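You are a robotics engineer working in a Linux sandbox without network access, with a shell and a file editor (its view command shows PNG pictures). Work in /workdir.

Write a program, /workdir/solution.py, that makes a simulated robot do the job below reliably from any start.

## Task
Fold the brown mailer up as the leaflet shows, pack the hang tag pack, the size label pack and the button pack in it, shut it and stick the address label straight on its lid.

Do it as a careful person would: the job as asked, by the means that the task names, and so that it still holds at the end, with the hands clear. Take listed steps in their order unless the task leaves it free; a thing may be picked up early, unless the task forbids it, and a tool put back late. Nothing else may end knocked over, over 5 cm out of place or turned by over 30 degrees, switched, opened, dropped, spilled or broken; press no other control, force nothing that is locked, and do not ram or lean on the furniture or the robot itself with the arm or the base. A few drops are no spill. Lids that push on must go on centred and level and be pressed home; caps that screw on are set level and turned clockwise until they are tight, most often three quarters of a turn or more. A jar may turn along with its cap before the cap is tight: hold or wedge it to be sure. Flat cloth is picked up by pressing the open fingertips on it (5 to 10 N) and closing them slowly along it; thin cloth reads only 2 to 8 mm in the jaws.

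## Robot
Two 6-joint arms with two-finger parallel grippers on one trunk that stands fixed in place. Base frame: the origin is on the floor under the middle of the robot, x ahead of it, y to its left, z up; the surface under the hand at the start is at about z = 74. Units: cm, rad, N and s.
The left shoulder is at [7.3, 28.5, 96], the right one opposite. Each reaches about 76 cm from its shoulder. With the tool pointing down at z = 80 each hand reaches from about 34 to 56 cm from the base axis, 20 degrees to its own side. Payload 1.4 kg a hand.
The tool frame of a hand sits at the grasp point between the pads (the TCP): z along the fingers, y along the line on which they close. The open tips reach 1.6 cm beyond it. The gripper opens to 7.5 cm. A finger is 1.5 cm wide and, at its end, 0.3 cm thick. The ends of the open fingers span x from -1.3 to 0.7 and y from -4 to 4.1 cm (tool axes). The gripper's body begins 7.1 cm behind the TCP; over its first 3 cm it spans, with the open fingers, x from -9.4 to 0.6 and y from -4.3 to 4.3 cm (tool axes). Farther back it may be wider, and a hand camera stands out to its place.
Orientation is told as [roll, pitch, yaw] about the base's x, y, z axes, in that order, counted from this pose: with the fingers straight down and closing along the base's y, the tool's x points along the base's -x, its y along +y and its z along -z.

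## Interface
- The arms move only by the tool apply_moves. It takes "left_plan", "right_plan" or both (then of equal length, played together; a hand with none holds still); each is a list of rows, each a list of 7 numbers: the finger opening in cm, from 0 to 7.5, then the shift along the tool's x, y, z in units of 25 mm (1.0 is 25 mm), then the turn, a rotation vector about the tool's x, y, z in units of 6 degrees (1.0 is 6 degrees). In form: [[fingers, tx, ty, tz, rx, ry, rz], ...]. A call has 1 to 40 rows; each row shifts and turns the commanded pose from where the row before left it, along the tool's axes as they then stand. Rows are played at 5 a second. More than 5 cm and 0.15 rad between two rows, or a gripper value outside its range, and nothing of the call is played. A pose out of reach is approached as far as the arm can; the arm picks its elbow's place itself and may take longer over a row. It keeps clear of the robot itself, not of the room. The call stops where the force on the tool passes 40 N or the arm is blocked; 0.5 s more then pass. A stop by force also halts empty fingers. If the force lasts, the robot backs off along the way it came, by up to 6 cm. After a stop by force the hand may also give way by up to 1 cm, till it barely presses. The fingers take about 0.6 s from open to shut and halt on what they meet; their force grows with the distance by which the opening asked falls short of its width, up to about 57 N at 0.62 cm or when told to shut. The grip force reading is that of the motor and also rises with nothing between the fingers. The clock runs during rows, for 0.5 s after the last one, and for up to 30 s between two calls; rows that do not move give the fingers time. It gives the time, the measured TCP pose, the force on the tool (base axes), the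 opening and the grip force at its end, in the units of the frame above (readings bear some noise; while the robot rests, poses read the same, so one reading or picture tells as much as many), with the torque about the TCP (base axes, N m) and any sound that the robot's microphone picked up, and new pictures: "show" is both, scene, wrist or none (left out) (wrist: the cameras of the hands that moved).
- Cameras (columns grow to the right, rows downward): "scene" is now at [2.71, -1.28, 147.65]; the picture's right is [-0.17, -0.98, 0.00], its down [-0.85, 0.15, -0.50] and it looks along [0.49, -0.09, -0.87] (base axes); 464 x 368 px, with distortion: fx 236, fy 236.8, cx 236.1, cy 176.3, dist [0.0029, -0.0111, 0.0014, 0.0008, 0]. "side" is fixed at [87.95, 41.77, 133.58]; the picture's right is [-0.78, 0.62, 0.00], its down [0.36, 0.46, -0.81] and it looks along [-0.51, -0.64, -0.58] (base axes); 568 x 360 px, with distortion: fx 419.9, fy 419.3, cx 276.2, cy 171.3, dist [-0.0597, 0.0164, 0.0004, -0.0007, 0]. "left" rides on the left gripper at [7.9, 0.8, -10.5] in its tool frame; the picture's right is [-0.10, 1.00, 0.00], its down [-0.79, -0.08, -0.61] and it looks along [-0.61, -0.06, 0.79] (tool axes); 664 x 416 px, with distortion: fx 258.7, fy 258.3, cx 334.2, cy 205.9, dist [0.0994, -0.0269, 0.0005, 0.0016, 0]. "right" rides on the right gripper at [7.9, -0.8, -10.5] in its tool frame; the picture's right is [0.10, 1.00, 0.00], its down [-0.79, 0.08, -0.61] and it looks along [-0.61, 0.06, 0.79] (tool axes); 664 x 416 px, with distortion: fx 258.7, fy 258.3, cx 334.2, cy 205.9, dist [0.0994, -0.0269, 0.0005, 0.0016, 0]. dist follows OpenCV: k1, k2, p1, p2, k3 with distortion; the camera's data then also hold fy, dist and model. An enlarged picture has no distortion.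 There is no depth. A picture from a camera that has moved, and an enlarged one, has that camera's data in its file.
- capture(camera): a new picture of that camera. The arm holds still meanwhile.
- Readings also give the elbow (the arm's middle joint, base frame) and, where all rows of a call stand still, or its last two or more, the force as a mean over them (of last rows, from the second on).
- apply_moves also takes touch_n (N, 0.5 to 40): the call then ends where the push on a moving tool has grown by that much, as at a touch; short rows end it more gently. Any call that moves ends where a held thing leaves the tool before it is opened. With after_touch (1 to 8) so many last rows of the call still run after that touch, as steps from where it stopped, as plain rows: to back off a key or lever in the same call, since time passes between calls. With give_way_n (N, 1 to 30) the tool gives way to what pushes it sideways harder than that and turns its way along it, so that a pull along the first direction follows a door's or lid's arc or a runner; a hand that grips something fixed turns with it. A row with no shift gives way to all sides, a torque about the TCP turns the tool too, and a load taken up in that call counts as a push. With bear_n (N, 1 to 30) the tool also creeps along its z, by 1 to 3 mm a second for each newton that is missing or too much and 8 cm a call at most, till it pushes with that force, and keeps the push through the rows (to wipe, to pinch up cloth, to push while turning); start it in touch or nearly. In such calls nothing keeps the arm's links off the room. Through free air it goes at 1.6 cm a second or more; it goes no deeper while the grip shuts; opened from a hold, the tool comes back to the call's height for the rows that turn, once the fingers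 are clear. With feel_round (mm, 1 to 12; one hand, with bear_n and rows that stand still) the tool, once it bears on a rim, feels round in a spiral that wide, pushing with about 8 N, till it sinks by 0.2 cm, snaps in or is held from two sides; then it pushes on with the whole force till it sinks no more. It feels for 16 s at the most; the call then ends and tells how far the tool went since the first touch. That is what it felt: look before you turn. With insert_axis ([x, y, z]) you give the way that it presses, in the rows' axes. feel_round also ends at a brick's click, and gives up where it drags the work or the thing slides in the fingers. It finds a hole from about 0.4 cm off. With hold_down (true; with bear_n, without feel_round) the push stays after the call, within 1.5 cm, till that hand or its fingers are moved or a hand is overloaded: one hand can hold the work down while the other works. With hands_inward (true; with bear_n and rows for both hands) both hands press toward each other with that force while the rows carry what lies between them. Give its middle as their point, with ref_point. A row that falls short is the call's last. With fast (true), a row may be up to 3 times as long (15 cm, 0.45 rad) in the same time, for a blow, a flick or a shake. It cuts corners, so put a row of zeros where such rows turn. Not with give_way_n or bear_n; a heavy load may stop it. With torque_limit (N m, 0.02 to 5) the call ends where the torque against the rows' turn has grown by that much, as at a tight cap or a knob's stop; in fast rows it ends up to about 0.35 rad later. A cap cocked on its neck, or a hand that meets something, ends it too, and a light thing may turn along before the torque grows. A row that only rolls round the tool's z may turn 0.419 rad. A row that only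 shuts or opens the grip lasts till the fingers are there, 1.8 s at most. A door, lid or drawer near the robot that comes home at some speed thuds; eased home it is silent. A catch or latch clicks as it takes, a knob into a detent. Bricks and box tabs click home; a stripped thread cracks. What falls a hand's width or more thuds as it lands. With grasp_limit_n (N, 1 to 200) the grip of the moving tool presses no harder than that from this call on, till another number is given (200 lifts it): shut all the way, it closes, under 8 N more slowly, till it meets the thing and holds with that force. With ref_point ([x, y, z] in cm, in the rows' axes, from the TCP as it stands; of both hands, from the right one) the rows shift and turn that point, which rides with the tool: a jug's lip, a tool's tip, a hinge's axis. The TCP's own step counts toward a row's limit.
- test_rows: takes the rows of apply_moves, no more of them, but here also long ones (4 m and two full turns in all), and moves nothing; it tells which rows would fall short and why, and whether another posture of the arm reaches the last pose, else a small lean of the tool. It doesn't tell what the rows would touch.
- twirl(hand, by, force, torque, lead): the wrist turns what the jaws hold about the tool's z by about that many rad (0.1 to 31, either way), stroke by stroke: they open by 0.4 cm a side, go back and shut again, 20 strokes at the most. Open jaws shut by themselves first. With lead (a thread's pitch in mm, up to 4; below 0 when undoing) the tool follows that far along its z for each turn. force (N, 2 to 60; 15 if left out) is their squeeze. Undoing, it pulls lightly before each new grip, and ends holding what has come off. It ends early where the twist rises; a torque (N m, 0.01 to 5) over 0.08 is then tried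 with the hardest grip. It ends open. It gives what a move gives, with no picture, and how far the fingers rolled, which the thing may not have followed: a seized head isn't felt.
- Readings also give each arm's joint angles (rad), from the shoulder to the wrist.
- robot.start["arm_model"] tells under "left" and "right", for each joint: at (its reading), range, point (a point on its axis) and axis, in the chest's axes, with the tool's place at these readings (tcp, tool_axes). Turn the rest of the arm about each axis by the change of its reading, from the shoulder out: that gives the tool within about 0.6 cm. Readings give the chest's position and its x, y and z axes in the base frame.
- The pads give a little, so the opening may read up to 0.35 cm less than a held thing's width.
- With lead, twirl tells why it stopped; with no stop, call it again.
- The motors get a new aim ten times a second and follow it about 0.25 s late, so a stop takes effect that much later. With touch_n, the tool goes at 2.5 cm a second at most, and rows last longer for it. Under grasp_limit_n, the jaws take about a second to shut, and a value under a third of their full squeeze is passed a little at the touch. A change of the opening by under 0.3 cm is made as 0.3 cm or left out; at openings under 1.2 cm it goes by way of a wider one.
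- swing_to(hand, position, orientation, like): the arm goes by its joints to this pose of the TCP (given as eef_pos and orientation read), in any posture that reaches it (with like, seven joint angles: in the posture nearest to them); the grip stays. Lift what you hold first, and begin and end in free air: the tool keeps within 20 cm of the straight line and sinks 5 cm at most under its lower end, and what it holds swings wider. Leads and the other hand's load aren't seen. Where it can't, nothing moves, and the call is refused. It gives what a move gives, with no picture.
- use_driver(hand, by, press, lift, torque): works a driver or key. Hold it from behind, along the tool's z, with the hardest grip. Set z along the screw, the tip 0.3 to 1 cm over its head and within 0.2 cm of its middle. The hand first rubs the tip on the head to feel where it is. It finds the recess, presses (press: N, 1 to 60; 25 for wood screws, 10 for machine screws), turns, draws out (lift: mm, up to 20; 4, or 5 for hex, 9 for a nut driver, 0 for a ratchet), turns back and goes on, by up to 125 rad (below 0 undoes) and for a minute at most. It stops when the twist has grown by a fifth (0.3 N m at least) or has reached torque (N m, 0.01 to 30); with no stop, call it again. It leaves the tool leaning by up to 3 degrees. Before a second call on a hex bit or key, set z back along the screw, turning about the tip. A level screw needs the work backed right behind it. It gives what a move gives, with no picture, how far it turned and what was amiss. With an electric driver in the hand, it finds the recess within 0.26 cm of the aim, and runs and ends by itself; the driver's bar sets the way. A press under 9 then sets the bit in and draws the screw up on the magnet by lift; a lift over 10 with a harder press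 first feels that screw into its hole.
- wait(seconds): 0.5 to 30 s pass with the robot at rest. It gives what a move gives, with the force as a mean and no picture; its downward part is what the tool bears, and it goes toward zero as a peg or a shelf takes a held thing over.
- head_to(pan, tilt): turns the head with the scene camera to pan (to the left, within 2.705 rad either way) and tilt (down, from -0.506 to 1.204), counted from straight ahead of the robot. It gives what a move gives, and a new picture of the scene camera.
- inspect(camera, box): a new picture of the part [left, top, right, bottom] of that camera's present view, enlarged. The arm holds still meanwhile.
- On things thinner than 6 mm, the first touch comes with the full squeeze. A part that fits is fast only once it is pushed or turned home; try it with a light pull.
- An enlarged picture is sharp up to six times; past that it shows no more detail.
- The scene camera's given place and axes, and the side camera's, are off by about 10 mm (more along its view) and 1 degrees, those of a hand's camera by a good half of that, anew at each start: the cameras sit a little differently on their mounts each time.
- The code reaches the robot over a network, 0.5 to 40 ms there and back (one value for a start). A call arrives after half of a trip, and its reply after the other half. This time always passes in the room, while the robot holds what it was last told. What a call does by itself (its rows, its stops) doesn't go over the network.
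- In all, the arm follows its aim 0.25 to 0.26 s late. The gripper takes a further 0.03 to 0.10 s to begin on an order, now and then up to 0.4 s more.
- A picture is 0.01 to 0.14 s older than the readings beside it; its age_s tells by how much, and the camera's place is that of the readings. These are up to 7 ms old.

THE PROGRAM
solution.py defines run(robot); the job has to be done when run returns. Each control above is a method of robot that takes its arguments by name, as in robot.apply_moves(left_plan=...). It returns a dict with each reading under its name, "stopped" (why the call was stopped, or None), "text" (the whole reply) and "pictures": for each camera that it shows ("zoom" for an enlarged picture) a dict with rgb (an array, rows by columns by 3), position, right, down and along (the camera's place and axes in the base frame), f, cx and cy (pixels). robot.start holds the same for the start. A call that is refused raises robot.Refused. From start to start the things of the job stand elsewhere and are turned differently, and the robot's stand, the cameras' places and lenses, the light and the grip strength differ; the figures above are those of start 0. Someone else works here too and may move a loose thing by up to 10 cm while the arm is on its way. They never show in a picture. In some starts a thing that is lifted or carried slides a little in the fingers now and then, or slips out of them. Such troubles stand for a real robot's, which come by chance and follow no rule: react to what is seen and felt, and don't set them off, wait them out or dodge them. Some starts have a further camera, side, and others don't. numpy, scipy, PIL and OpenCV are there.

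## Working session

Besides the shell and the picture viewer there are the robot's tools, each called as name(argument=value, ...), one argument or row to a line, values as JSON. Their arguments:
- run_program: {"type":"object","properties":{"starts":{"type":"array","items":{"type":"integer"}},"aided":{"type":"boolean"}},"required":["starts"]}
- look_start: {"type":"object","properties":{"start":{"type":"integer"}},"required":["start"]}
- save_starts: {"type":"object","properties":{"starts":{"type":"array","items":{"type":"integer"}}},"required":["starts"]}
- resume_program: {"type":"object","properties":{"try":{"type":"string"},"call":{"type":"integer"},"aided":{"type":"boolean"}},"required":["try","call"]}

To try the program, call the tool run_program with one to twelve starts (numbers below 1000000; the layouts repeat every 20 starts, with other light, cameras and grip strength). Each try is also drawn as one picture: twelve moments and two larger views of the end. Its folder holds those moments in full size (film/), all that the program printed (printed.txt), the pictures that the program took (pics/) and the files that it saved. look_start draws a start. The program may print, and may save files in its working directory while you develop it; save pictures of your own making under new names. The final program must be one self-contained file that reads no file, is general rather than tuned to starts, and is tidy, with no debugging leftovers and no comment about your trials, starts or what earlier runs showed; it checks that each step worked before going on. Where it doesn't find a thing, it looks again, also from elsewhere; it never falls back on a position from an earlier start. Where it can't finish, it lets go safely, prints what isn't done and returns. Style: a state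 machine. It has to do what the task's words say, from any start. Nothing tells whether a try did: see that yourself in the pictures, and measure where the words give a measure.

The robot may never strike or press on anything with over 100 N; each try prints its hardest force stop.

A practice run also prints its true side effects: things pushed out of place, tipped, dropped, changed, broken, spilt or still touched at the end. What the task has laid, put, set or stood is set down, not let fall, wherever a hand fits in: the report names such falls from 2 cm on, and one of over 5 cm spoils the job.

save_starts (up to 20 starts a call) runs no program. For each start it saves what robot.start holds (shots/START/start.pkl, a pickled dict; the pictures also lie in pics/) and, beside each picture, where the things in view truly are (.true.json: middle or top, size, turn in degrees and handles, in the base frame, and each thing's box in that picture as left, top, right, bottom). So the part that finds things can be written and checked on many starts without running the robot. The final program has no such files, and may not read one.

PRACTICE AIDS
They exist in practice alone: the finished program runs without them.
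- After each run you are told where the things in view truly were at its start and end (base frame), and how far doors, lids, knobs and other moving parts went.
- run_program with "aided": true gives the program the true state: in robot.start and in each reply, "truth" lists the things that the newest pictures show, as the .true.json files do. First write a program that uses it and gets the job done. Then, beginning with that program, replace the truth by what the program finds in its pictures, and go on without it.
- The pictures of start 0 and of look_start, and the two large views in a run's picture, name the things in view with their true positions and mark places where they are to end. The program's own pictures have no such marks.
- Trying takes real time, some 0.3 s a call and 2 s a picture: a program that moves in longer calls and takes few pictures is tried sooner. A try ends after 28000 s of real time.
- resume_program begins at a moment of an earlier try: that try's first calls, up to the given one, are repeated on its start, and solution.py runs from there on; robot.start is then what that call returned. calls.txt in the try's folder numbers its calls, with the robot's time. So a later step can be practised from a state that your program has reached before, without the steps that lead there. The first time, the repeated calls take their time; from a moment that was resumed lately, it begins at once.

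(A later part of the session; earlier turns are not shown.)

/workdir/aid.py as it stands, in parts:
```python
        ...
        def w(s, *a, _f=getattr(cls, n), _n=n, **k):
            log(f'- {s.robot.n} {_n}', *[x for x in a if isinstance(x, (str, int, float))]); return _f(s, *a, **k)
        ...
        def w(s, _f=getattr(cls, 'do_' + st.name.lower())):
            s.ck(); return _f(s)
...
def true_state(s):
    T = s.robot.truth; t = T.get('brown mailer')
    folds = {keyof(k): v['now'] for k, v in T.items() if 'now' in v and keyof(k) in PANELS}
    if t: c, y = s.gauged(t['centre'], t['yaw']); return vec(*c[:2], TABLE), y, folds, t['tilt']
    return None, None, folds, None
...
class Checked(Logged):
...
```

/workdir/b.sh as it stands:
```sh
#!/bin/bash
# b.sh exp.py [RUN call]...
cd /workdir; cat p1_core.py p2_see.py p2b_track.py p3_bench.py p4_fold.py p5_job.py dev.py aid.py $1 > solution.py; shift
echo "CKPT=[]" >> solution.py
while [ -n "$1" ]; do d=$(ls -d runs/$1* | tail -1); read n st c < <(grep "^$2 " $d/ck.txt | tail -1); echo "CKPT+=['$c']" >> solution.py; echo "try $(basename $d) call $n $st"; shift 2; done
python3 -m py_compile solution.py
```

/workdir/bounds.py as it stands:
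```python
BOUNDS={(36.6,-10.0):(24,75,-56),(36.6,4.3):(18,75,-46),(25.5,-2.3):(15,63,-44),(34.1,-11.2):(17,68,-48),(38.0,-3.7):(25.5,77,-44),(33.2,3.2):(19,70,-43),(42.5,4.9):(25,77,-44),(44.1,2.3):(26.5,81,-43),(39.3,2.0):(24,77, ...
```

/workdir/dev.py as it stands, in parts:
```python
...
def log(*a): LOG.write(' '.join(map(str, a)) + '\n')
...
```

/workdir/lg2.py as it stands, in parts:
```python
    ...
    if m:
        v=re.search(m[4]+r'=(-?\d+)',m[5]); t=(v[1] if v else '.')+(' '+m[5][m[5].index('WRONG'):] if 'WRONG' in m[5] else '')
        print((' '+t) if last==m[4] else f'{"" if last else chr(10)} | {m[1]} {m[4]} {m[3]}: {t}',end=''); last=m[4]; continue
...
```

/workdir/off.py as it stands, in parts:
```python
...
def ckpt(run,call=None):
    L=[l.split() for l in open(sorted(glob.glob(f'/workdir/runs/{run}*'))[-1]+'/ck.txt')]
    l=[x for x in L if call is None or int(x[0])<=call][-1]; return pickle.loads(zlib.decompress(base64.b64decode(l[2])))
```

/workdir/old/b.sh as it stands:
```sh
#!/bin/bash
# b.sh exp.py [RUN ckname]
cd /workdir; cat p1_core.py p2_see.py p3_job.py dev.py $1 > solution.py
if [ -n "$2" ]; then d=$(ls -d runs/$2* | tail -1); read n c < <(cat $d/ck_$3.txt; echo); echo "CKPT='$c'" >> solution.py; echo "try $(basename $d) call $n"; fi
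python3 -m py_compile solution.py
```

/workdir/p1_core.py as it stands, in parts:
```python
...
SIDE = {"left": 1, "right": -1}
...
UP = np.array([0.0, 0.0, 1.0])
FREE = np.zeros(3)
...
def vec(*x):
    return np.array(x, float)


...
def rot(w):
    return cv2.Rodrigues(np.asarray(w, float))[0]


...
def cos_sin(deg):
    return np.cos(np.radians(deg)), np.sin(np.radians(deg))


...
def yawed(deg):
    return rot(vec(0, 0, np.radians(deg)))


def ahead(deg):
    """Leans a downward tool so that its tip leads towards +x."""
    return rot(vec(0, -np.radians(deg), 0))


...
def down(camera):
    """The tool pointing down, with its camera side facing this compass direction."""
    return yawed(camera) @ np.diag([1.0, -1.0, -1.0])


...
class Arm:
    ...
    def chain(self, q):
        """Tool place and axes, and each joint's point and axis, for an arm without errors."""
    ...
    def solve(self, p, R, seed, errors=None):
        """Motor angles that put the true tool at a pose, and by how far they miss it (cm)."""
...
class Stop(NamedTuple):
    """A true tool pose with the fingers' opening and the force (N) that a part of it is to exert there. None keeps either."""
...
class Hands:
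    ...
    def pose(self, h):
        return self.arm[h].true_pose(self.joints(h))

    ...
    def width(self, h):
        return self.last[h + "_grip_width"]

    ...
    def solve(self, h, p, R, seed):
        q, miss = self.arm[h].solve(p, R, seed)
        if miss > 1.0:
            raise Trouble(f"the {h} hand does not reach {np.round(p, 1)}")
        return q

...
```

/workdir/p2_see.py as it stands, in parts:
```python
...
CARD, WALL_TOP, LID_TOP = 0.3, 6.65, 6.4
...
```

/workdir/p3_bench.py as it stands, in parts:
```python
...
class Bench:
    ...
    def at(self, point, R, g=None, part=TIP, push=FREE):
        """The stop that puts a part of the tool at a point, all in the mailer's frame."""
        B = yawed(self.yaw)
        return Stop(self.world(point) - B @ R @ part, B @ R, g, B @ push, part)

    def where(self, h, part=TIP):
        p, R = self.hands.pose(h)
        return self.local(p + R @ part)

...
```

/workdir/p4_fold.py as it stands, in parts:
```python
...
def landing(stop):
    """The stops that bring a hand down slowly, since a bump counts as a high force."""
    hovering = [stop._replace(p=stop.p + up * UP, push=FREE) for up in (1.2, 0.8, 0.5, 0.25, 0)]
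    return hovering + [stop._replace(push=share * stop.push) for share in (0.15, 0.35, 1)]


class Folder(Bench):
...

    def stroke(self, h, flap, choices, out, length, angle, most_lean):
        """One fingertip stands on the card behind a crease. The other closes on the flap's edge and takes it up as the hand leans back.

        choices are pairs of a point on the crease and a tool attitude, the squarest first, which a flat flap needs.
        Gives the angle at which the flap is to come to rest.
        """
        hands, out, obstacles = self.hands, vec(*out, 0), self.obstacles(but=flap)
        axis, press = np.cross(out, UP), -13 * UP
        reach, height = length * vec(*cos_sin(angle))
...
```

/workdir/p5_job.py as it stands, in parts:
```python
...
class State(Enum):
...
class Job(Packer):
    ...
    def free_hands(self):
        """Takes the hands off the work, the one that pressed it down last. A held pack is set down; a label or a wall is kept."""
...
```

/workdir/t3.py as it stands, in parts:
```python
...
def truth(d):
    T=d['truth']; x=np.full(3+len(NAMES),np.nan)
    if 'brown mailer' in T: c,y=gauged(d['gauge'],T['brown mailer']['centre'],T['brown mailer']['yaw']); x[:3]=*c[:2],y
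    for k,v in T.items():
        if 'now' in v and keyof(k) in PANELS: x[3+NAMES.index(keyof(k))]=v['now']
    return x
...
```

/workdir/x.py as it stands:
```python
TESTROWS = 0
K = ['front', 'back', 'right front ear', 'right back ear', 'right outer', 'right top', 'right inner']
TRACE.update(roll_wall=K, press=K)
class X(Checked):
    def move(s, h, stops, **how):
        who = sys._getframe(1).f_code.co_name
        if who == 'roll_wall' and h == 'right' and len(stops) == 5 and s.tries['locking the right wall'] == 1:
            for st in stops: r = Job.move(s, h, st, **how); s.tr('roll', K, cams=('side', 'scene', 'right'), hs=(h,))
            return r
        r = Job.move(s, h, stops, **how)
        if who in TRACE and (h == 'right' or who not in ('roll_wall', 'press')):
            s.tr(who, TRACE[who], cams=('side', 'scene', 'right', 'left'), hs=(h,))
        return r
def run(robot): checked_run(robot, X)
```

```bash
cd /workdir && grep -A1 -E "^- [0-9]+ fold_back_ear left" runs/121_start147/log.txt | cut -c1-200 | head -40;  grep -vE "^- " runs/121_start141/log.txt | sed -n '/LOOK 544/,$p' | head -5 | cut -c1-250; ls runs/121_start141/ | head -100 | tr '\n' ' ' | cut -c1-600
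```

```text
- 286 fold_back_ear left
PRINT While folding the back ears: there is no room to raise the left back ear flap
--
- 300 fold_back_ear left
PRINT While folding the back ears: there is no room to raise the left back ear flap
--
- 318 fold_back_ear left
PRINT While folding the back ears: there is no room to raise the left back ear flap
--
- 336 fold_back_ear left
PRINT While folding the back ears: there is no room to raise the left back ear flap
--
- 354 fold_back_ear left
PRINT While folding the back ears: there is no room to raise the left back ear flap
--
- 372 fold_back_ear left
PRINT While folding the back ears: there is no room to raise the left back ear flap
--
- 390 fold_back_ear left
PRINT While folding the back ears: there is no room to raise the left back ear flap
--
- 408 fold_back_ear left
PRINT While folding the back ears: there is no room to raise the left back ear flap
--
- 426 fold_back_ear left
PRINT While folding the back ears: there is no room to raise the left back ear flap
--
- 444 fold_back_ear left
PRINT While folding the back ears: there is no room to raise the left back ear flap
  LOOK 544 t=806 [35.5 -5.7] 1  | pred lo=42 li=31 | front=78 lfe=84 lbe=84 lo=44 li=32 rfe=84 rbe=71 ro=41 rt=3 ri=34 | share 0.94
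  LOOK 565 t=836 [34.5 -2.5] -11  | pred back=86 | front=78 back=56 tuck=-2 lfe=84 lbe=90 lo=41 li=32 rfe=85 rbe=65 ro=29 ri=29 | share 0.44 0.71
  LOOK 574 t=855 [34.5 -2.5] -11 TILT 24 | pred back=58 | front=78 back=58 lid=-3 tuck=-2 lfe=82 lbe=91 lo=41 li=32 rfe=84 rbe=65 ro=29 rt=2 ri=28 | share 0.29 0.50
PRINT While locking the side walls: the mailer is not clearly seen
  LOOK 578 t=870 [34.5 -2.5] -11 TILT 24 | pred base=0 front=78 back=58 lid=-3 | front=78 back=58 lid=-3 tuck=-2 lfe=82 lbe=91 lo=41 li=32 rfe=84 rbe=65 ro=29 rt=2 ri=28 | share 0.49 0.49
calls.txt ck.txt d0125_look.pkl d0138_look.pkl d0151_look.pkl d0164_look.pkl d0177_look.pkl d0190_look.pkl d0203_look.pkl d0216_look.pkl d0229_look.pkl d0242_look.pkl d0255_look.pkl d0268_look.pkl d0281_look.pkl d0294_look.pkl d0307_look.pkl d0320_look.pkl d0333_look.pkl d0345_look.pkl d0358_look.pkl d0371_look.pkl d0384_look.pkl d0396_look.pkl d0409_look.pkl d0422_look.pkl d0435_look.pkl d0447_look.pkl d0465_look.pkl d0485_look.pkl d0504_look.pkl d0524_look.pkl d0544_look.pkl d0565_look.pkl d0574_look.pkl d0578_look.pkl d0582_look.pkl d0586_look.pkl d0590_look.pkl d0594_look.pkl d0598_look.pk
```

```bash
cd /workdir && cat off.py; sed -n '70,200p' dry.py; cat t17.py
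```

```text
import pickle,glob,sys,time,json
for f in ('p1_core','p2_see','p2b_track','p3_bench','p4_fold','p5_job'): exec(compile(open(f'/workdir/{f}.py').read(),f+'.py','exec'))
np.set_printoptions(precision=2,suppress=True,linewidth=200)
def start(n): return pickle.load(open(f'/workdir/shots/{n}/start.pkl','rb'))
def unview(d):
    v=View(dict(rgb=cv2.imdecode(d['png'],1),position=d['p'],right=d['R'][:,0],down=d['R'][:,1],along=d['R'][:,2],f=d['focal'][0],fy=d['focal'][1],cx=d['middle'][0],cy=d['middle'][1],dist=d['lens']),d['white']); return v
def load(f):
    d=pickle.load(open(f,'rb')); d['views']=[unview(v) for v in d['views']]; d['file']=f; return d
def gauged(g,p,yaw):
    t0,c0,dy=g; return c0+yawed(dy)@(vec(*p)-t0),wrap(yaw+90+dy)
def montage(ims,cols,W,out='/workdir/v/m.png',aspect=.66):
    L=[]
    for i in ims:
        H=int(W*aspect); k=min(W/i.shape[1],H/i.shape[0]); i=cv2.resize(i,None,fx=k,fy=k,interpolation=cv2.INTER_AREA if k<1 else cv2.INTER_CUBIC)
        o=np.zeros((H,W,3),np.uint8); o[:i.shape[0],:i.shape[1]]=i[:H,:W]; L.append(o)
    L+=[L[0]*0]*(-len(L)%cols); cv2.imwrite(out,np.vstack([np.hstack(L[r:r+cols]) for r in range(0,len(L),cols)])[...,::-1])
import zlib,base64
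def ckpt(run,call=None):
    L=[l.split() for l in open(sorted(glob.glob(f'/workdir/runs/{run}*'))[-1]+'/ck.txt')]
    l=[x for x in L if call is None or int(x[0])<=call][-1]; return pickle.loads(zlib.decompress(base64.b64decode(l[2])))
        if r: d=(s.hands.goal('right')[0]+s.hands.goal('right')[1]@TIP-c)*(1,1,0); s.packs[n]=c+7*unit(d),y; s.note('drawn')
        return r
    def recover(s): raise GiveUp('trouble')
import off
off.print=lambda *a: 'label lies' in str(a) or print(*a)
off.fit_pack=lambda v,n,c,y:(c,y); off.fit_label=lambda v,c,y:(c,y); off.fit_hanging_label=lambda *a:(0,0)
for n in map(int,sys.argv[1:]):
    t=time.process_time(); j=Dry(n); j.run(); print('==',n,j.state.name,j.centre,'calls',j.robot.n,'rows',j.robot.rows,'cpu %.0f'%(time.process_time()-t))
    if j.state.name!='DONE': print(getattr(j,'first',''),j.packs,j.wall,j.table_front)
    print('    ','; '.join(k.replace('moved_to_place ','') for k in Counter(j.notes) if not any(w in k for w in ('crease_outer_wall/press_on tight','do_outer_walls tight','hold_back_up tight','do_side_walls tight','do_lid tight','slide ['))))
import sys
args=sys.argv[1:]; sys.argv=sys.argv[:1]
from dry import *
for n in map(int,args):
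    j=Dry(n); play=j.hands.play; print('==',n)
    def pl(tracks,*a):
        st=[f for f in traceback.extract_stack() if f.filename[:2] in('p4','p5') and f.name not in('run',)]
        if any(f.name=='fold_back_ear' for f in st):
            e=[x[0][2]+x[1][2] for x in tracks.get('right',[])]
            if e and min(e)<.8: print(st[-1].lineno,'%.0f %.0f'%(j.folds['right back ear'],j.folds['left back ear']),np.round([e[0],min(e),e[-1]],2))
        if any(f.name=='raise_front' for f in st): raise GiveUp('x')
        return play(tracks,*a)
    j.hands.play=pl
    try: j.run()
    except GiveUp: pass
```

```bash
cd /workdir && cat >> off.py <<'E'
class FakeRobot:
    class Refused(Exception): pass
    def reply(s):
        H=s.job.hands; r=dict(H.last); r.update(text='click click',stopped=None)
        for h in SIDE:
            p,R=H.arm[h].chain(H.want[h])[:2]
            r[h+'_eef_pos']=p; r[h+'_orientation']=Rotation.from_matrix(R@down(180).T).as_euler('xyz'); r[h+'_joint angles']=np.insert(H.want[h],2,0); r[h+'_grip_width']=H.opening[h]
        return r
    def apply_moves(s,**k): return s.reply()
    def swing_to(s,**k): return s.reply()
def job_at(run,call=None,cls=None):
    d=ckpt(run,call); s=object.__new__(cls or Job); s.__dict__.update(d['job']); s.robot=FakeRobot(); s.robot.job=s; s.state=State[s.state]; s.n=d['n']
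    s.held={h:(n,Stop(*x)) for h,(n,x) in s.held.items()}; s.holding={h:Stop(*x) for h,x in s.holding.items()}
    s.hands=object.__new__(Hands); s.hands.__dict__.update(d['hands']); s.hands.robot=s.robot; s.hands.arm={}
    for h in SIDE: a=s.hands.arm[h]=object.__new__(Arm); a.__dict__.update(d['arm'][h])
    return s
E
cat > t19.py <<'E'
from off import *
class Halt(Exception): pass
class J(Job):
    def travel(s,h,stop,load=0):
        f=sys._getframe(1).f_locals; R=f['R']; s.got=(np.degrees(np.arcsin(R[0,2])).round(),np.degrees(np.arcsin(R[1,2])).round(),f['most_lean'],f['needed'],round(float(s.hands.solve(h,*f['stand'](-4,7.5)[:2],s.hands.want[h])[2]),2)); raise Halt
for n in (131,133,134,135,136,137,138,139,140,141,142,147):
    L=open(f'runs/121_start{n}/log.txt').read().split('\n'); out=[]
    for i,l in enumerate(L):
        m=re.match(r'- (\d+) (fold_back_ear|crease_inner_wall|raise_front) ?(\w*)',l)
        if not m: continue
        s=job_at(f'121_start{n}',int(m[1]),J); key={'f':m[3]+' back ear','c':m[3]+' inner','r':'front'}[m[2][0]]
        a=s.folds[key]+(s.folds[m[3]+' top'] if m[2][0]=='c' else 0)
        if a>=5: continue
        try: getattr(s,m[2])(*([m[3]] if m[3] else []))
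        except Halt: pass
        except Trouble: s.got='noroom'
        k=''.join(w[0] for w in key.split()) if ' ' in key else key
        nx=next(x for x in L[i:] if 'LOOK' in x).split('|')[2]; v=re.search(r' '+k+r'=(-?\d+)',nx)
        t=f"{k} {str(s.got).replace('np.float64','').replace('(','').replace(')','').replace('.0,',',')}"
        if out and out[-1][0][:-5]==t[:-5]: out[-1][1].append(v[1] if v else '.')
        else: out.append([t,[v[1] if v else '.']])
    print(n,' | '.join(f"{t}: {' '.join(v)}" for t,v in out))
E
time python3 t19.py
```

```text
131 ri 8, 0, 55, 0.2, 2.1: . 23 | li 8, 0, 45, 0.2, 2.09: 17 | rbe 5, 0, 30, 0.2, 1.41: 9 | lbe 22, 0, 50, 0.2, 0.89: 13 | front 0, 4, 35, 0.2, 2.1: 9
133 ri 8, 0, 55, 0.2, 2.14: 24 | li 8, 0, 50, 0.2, 2.08: . . 12 | rbe 5, 0, 30, 0.2, 1.44: 6 | lbe 22, 0, 50, 0.2, 0.75: 14 | front 0, 4, 35, 0.2, 2.05: 9
134 ri 8, 0, 55, 0.2, 2.19: . . . 5 | li 8, 0, 45, 0.2, 2.1: 2 | rbe 5, 0, 35, 0.2, 1.53: . . . . . . . . | rbe 5, 0, 40, 0.2, 1.56: 4 | rbe 5, 0, 35, 0.2, 1.52: 6 | lbe 22, 0, 50, 0.2, 0.94: 19 | front 0, 4, 40, 0.2, 2.13: . 15
135 ri 8, 0, 55, 0.2, 2.16: . 23 | li 8, 0, 45, 0.2, 1.95: 2 | rbe 5, 0, 30, 0.2, 1.48: . 4 18 | lbe 22, 0, 50, 0.2, 0.8: 8 | front 0, 4, 40, 0.2, 2.06: 6
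136 ri 8, 0, 55, 0.2, 2.2: 24 | li 8, 0, 50, 0.2, 2.16: 19 | rbe 5, 0, 35, 0.2, 1.54: 4 11 | lbe 15, 0, 50, 0.2, 0.73: 21 | front 0, 4, 40, 0.2, 2.15: . | front 0, 4, 45, 0.2, 2.16: 14
137 ri 8, 0, 55, 0.2, 2.29: 23 | li 8, 0, 50, 0.2, 2.12: 7 | rbe 5, 0, 35, 0.2, 1.67: 4 18 | lbe 15, 0, 50, 0.2, 0.79: 8 | front 0, 4, 45, 0.2, 2.15: -5 -3 -3 -2 -3 . 16
138 ri 8, 0, 55, 0.2, 2.12: . . . 24 | li 8, 0, 50, 0.2, 2.07: . . . . . 20 | rbe 5, 0, 30, 0.2, 1.43: . 4 18 | lbe 22, 0, 50, 0.2, 0.74: 7 | front 0, 4, 35, 0.2, 2.03: 2 7
139 ri 8, 0, 55, 0.2, 2.21: . . . 8 | li 8, 0, 50, 0.2, 2.17: 21 | rbe 5, 0, 35, 0.2, 1.57: . . 2 19 | lbe 15, 0, 50, 0.2, 0.85: 22 | front 0, 4, 40, 0.2, 2.18: 3 16
140 ri 8, 0, 55, 0.2, 2.23: 13 | li 8, 0, 45, 0.2, 1.95: . 12 | rbe 5, 0, 40, 0.2, 1.6: . . . | rbe 5, 0, 40, 0.2, 1.61: . . . 5 6 20 | lbe 15, 0, 50, 0.2, 0.87: 16 | front 0, 4, 45, 0.2, 2.2: 12
141 ri 8, 0, 55, 0.2, 2.19: . . 22 | li 8, 0, 45, 0.2, 2.07: . 18 | rbe 5, 0, 35, 0.2, 1.54: . . . | rbe 5, 0, 40, 0.2, 1.55: . . 3 4 22 | lbe 15, 0, 50, 0.2, 0.85: . 30 | front 0, 4, 45, 0.2, 2.19: 8
142 ri 8, 0, 55, 0.2, 2.19: . | li 8, 0, 50, 0.2, 2.25: . 20 | rbe 5, 0, 35, 0.2, 1.52: . . 5 21 | lbe 22, 0, 50, 0.2, 0.96: 7 | front 0, 4, 40, 0.2, 2.13: -3 9
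147 ri 8, 0, 55, 0.2, 2.11: . | ri 8, 0, 55, 0.2, 2.1: 3 | li 8, 0, 45, 0.2, 1.98: 13 | rbe 8, 0, 30, 0.2, 1.49: 4 | lbe noroom: . . . . . . . . . . | front 0, 4, 40, 0.2, 2.02: 14
real	0m32.667s
user	0m32.628s
sys	0m0.116s
```

```bash
cd /workdir && cat > x_flat.py <<'E'
TESTROWS = 0
def flat_trial(s, h, flap, crease, out, length, R, tilt=-4.5, load=18, inward=4, squeeze=9, ramp=1.5, behind=None, press=13, inward2=2, limit=7, leans=(1, 5, 9), pics=(1, 2), zoom=False, short=1.8, g0=7.5, rows=6):
    hands, out = s.hands, vec(*out, 0); axis = np.cross(out, UP); crease = vec(*crease, CARD)
    behind = behind or 7.1 - length; foot = crease - behind * out
    def heel(g): return vec(0.6, -np.sign(R[:, 1] @ out) * g / 2, 1.6)
    def stand(lean, g, push=FREE, up=0.0, asked=None): return s.at(foot + up * UP, rot(axis * np.radians(lean)) @ R, asked or g, heel(g), push)
    def footing(): return vec(*s.where(h, heel(hands.width(h)))[:2], CARD)
    T = []
    def note(tag, pic=False):
        p, Q = hands.pose(h); y = yawed(-s.yaw) @ Q[:, 1]; y *= np.sign(y @ out); A = s.where(h, heel(hands.width(h))); a = ''
        if pic:
            s.robot.truth.clear(); s.robot.capture(camera=h); f = true_state(s)[2]; a = ' =%.1f' % (f.get(flap, -99) + (f.get(flap.replace('inner', 'top'), 0) if 'inner' in flap else 0))
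        T.append(f"{tag} l{np.degrees(np.arcsin(y[2])):.1f} A{(crease - A) @ out:.2f},{A[2]:.2f} g{hands.width(h):.2f}/{hands.last[h + '_grasp_force']:.0f}{a}")
    footed = -load * UP - inward * out
    s.travel(h, stand(-4, g0, up=3))
    s.move(h, landing(stand(tilt - 1, g0, footed)) + [stand(tilt, g0, footed)] * 2); note('L')
    foot = footing(); asked = (crease - foot) @ out + length - short
    s.move(h, [stand(tilt + a, g0 - .4, footed, asked=asked) for a in np.linspace(0, ramp, rows)], options=dict(grasp_limit_n=squeeze)); note('S')
    if zoom: s.robot.inspect(camera=h, box=[200, 170, 470, 340])
    foot = footing(); base = hands.width(h) - length
    for i, lean in enumerate(leans):
        c, si = cos_sin(lean)
        s.move(h, [stand(lean, base * c + np.sqrt(length ** 2 - (base * si) ** 2), -press * UP - inward2 * out, asked=asked)], turn=8.2, options=dict(grasp_limit_n=limit)); note(str(lean), i in pics)
    if zoom: s.robot.inspect(camera=h, box=[200, 170, 470, 340])
    foot = footing()
    s.move(h, [stand(lean, g0, -press * UP)] * 3 + [stand(lean, g0), stand(lean, g0, up=3)], options=dict(grasp_limit_n=200))
    s.robot.truth.clear(); s.robot.capture(camera=h); c, y, f, _ = true_state(s)
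    if c is None: s.robot.capture(camera='side'); c, y, f, _ = true_state(s)
    if c is not None: T.append(f'd{(c - s.centre) @ yawed(s.yaw) @ out:.1f}'); s.centre, s.yaw = c, y
    return ' | '.join(T) + ' rest %.1f' % f.get(flap, -99)
def series(s, h, flap, crease, out, length, attitude, variants):
    for v in variants:
        k = dict(v); R = attitude(k.pop('f', 5))
        try: log(v, '\n    ', flat_trial(s, h, flap, crease, out, length, R, **k))
        except Trouble as t: log(v, 'TROUBLE', t); s.free_hands()
E
cat x_flat.py > x.py; cat >> x.py <<'E'
def run(robot):
    s = Checked(robot); s.robot.capture(camera='side'); s.robot.capture(camera='scene'); c, y, f, _ = true_state(s); log(s.centre, s.yaw, c, y)
    V = [dict(zoom=True), dict(), dict(tilt=-6.5), dict(tilt=-6.5, ramp=3.5), dict(tilt=-3, ramp=0), dict(ramp=0), dict(squeeze=6, limit=5), dict(squeeze=13, limit=11), dict(limit=9, press=18, inward2=4),
         dict(f=15), dict(f=22), dict(f=1), dict(leans=(-2, -1, 0, 1, 3, 6), pics=(3, 5)), dict(behind=1.0, g0=6.6), dict(inward=1, inward2=1), dict(inward=7, inward2=4)]
    try: series(s, 'right', 'right back ear', (8.3, -8.5), (0, -1), 5.15, lambda f: ahead(f) @ down(180), V)
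    except Exception: log(traceback.format_exc())
E
./b.sh x.py 121_start134 265
```

```text
try 121_start134 call 265 BACK_EARS
```

```bash
cd /workdir && ls && wc -l p*.py x_flat.py x.py
```

```text
Z.pkl
__pycache__
aid.py
b.sh
bounds.py
chk.py
ck2.py
design.py
dev.py
dry.py
e1.py
e2.py
e3.py
e4.py
e5.py
e6.py
ed.py
gen.py
geom.py
kin.py
lg.py
lg2.py
lib.py
mk.sh
mon.py
off.py
old
outl.pkl
p1_core.py
p2_see.py
p2b_track.py
p3_bench.py
p4_fold.py
p5_job.py
pics
poses.py
runs
s12.py
shots
sil.py
sl.sh
solution.py
start0
t.py
t1.py
t10.py
t11.py
t12.py
t13.py
t14.py
t15.py
t16.py
t17.py
t18.py
t19.py
t2.py
t3.py
t4.py
t5.py
t6.py
t7.py
t8.py
t9.py
tab.py
topv.py
v
v0.py
v1.py
x.py
x2.py
x_flat.py
x_gather.py
x_roll.py
xfull.py
xp.py
   358 p1_core.py
   404 p2_see.py
   195 p2b_track.py
   287 p3_bench.py
   457 p4_fold.py
   570 p5_job.py
     1 poses.py
    35 x_flat.py
    41 x.py
  2348 total
```

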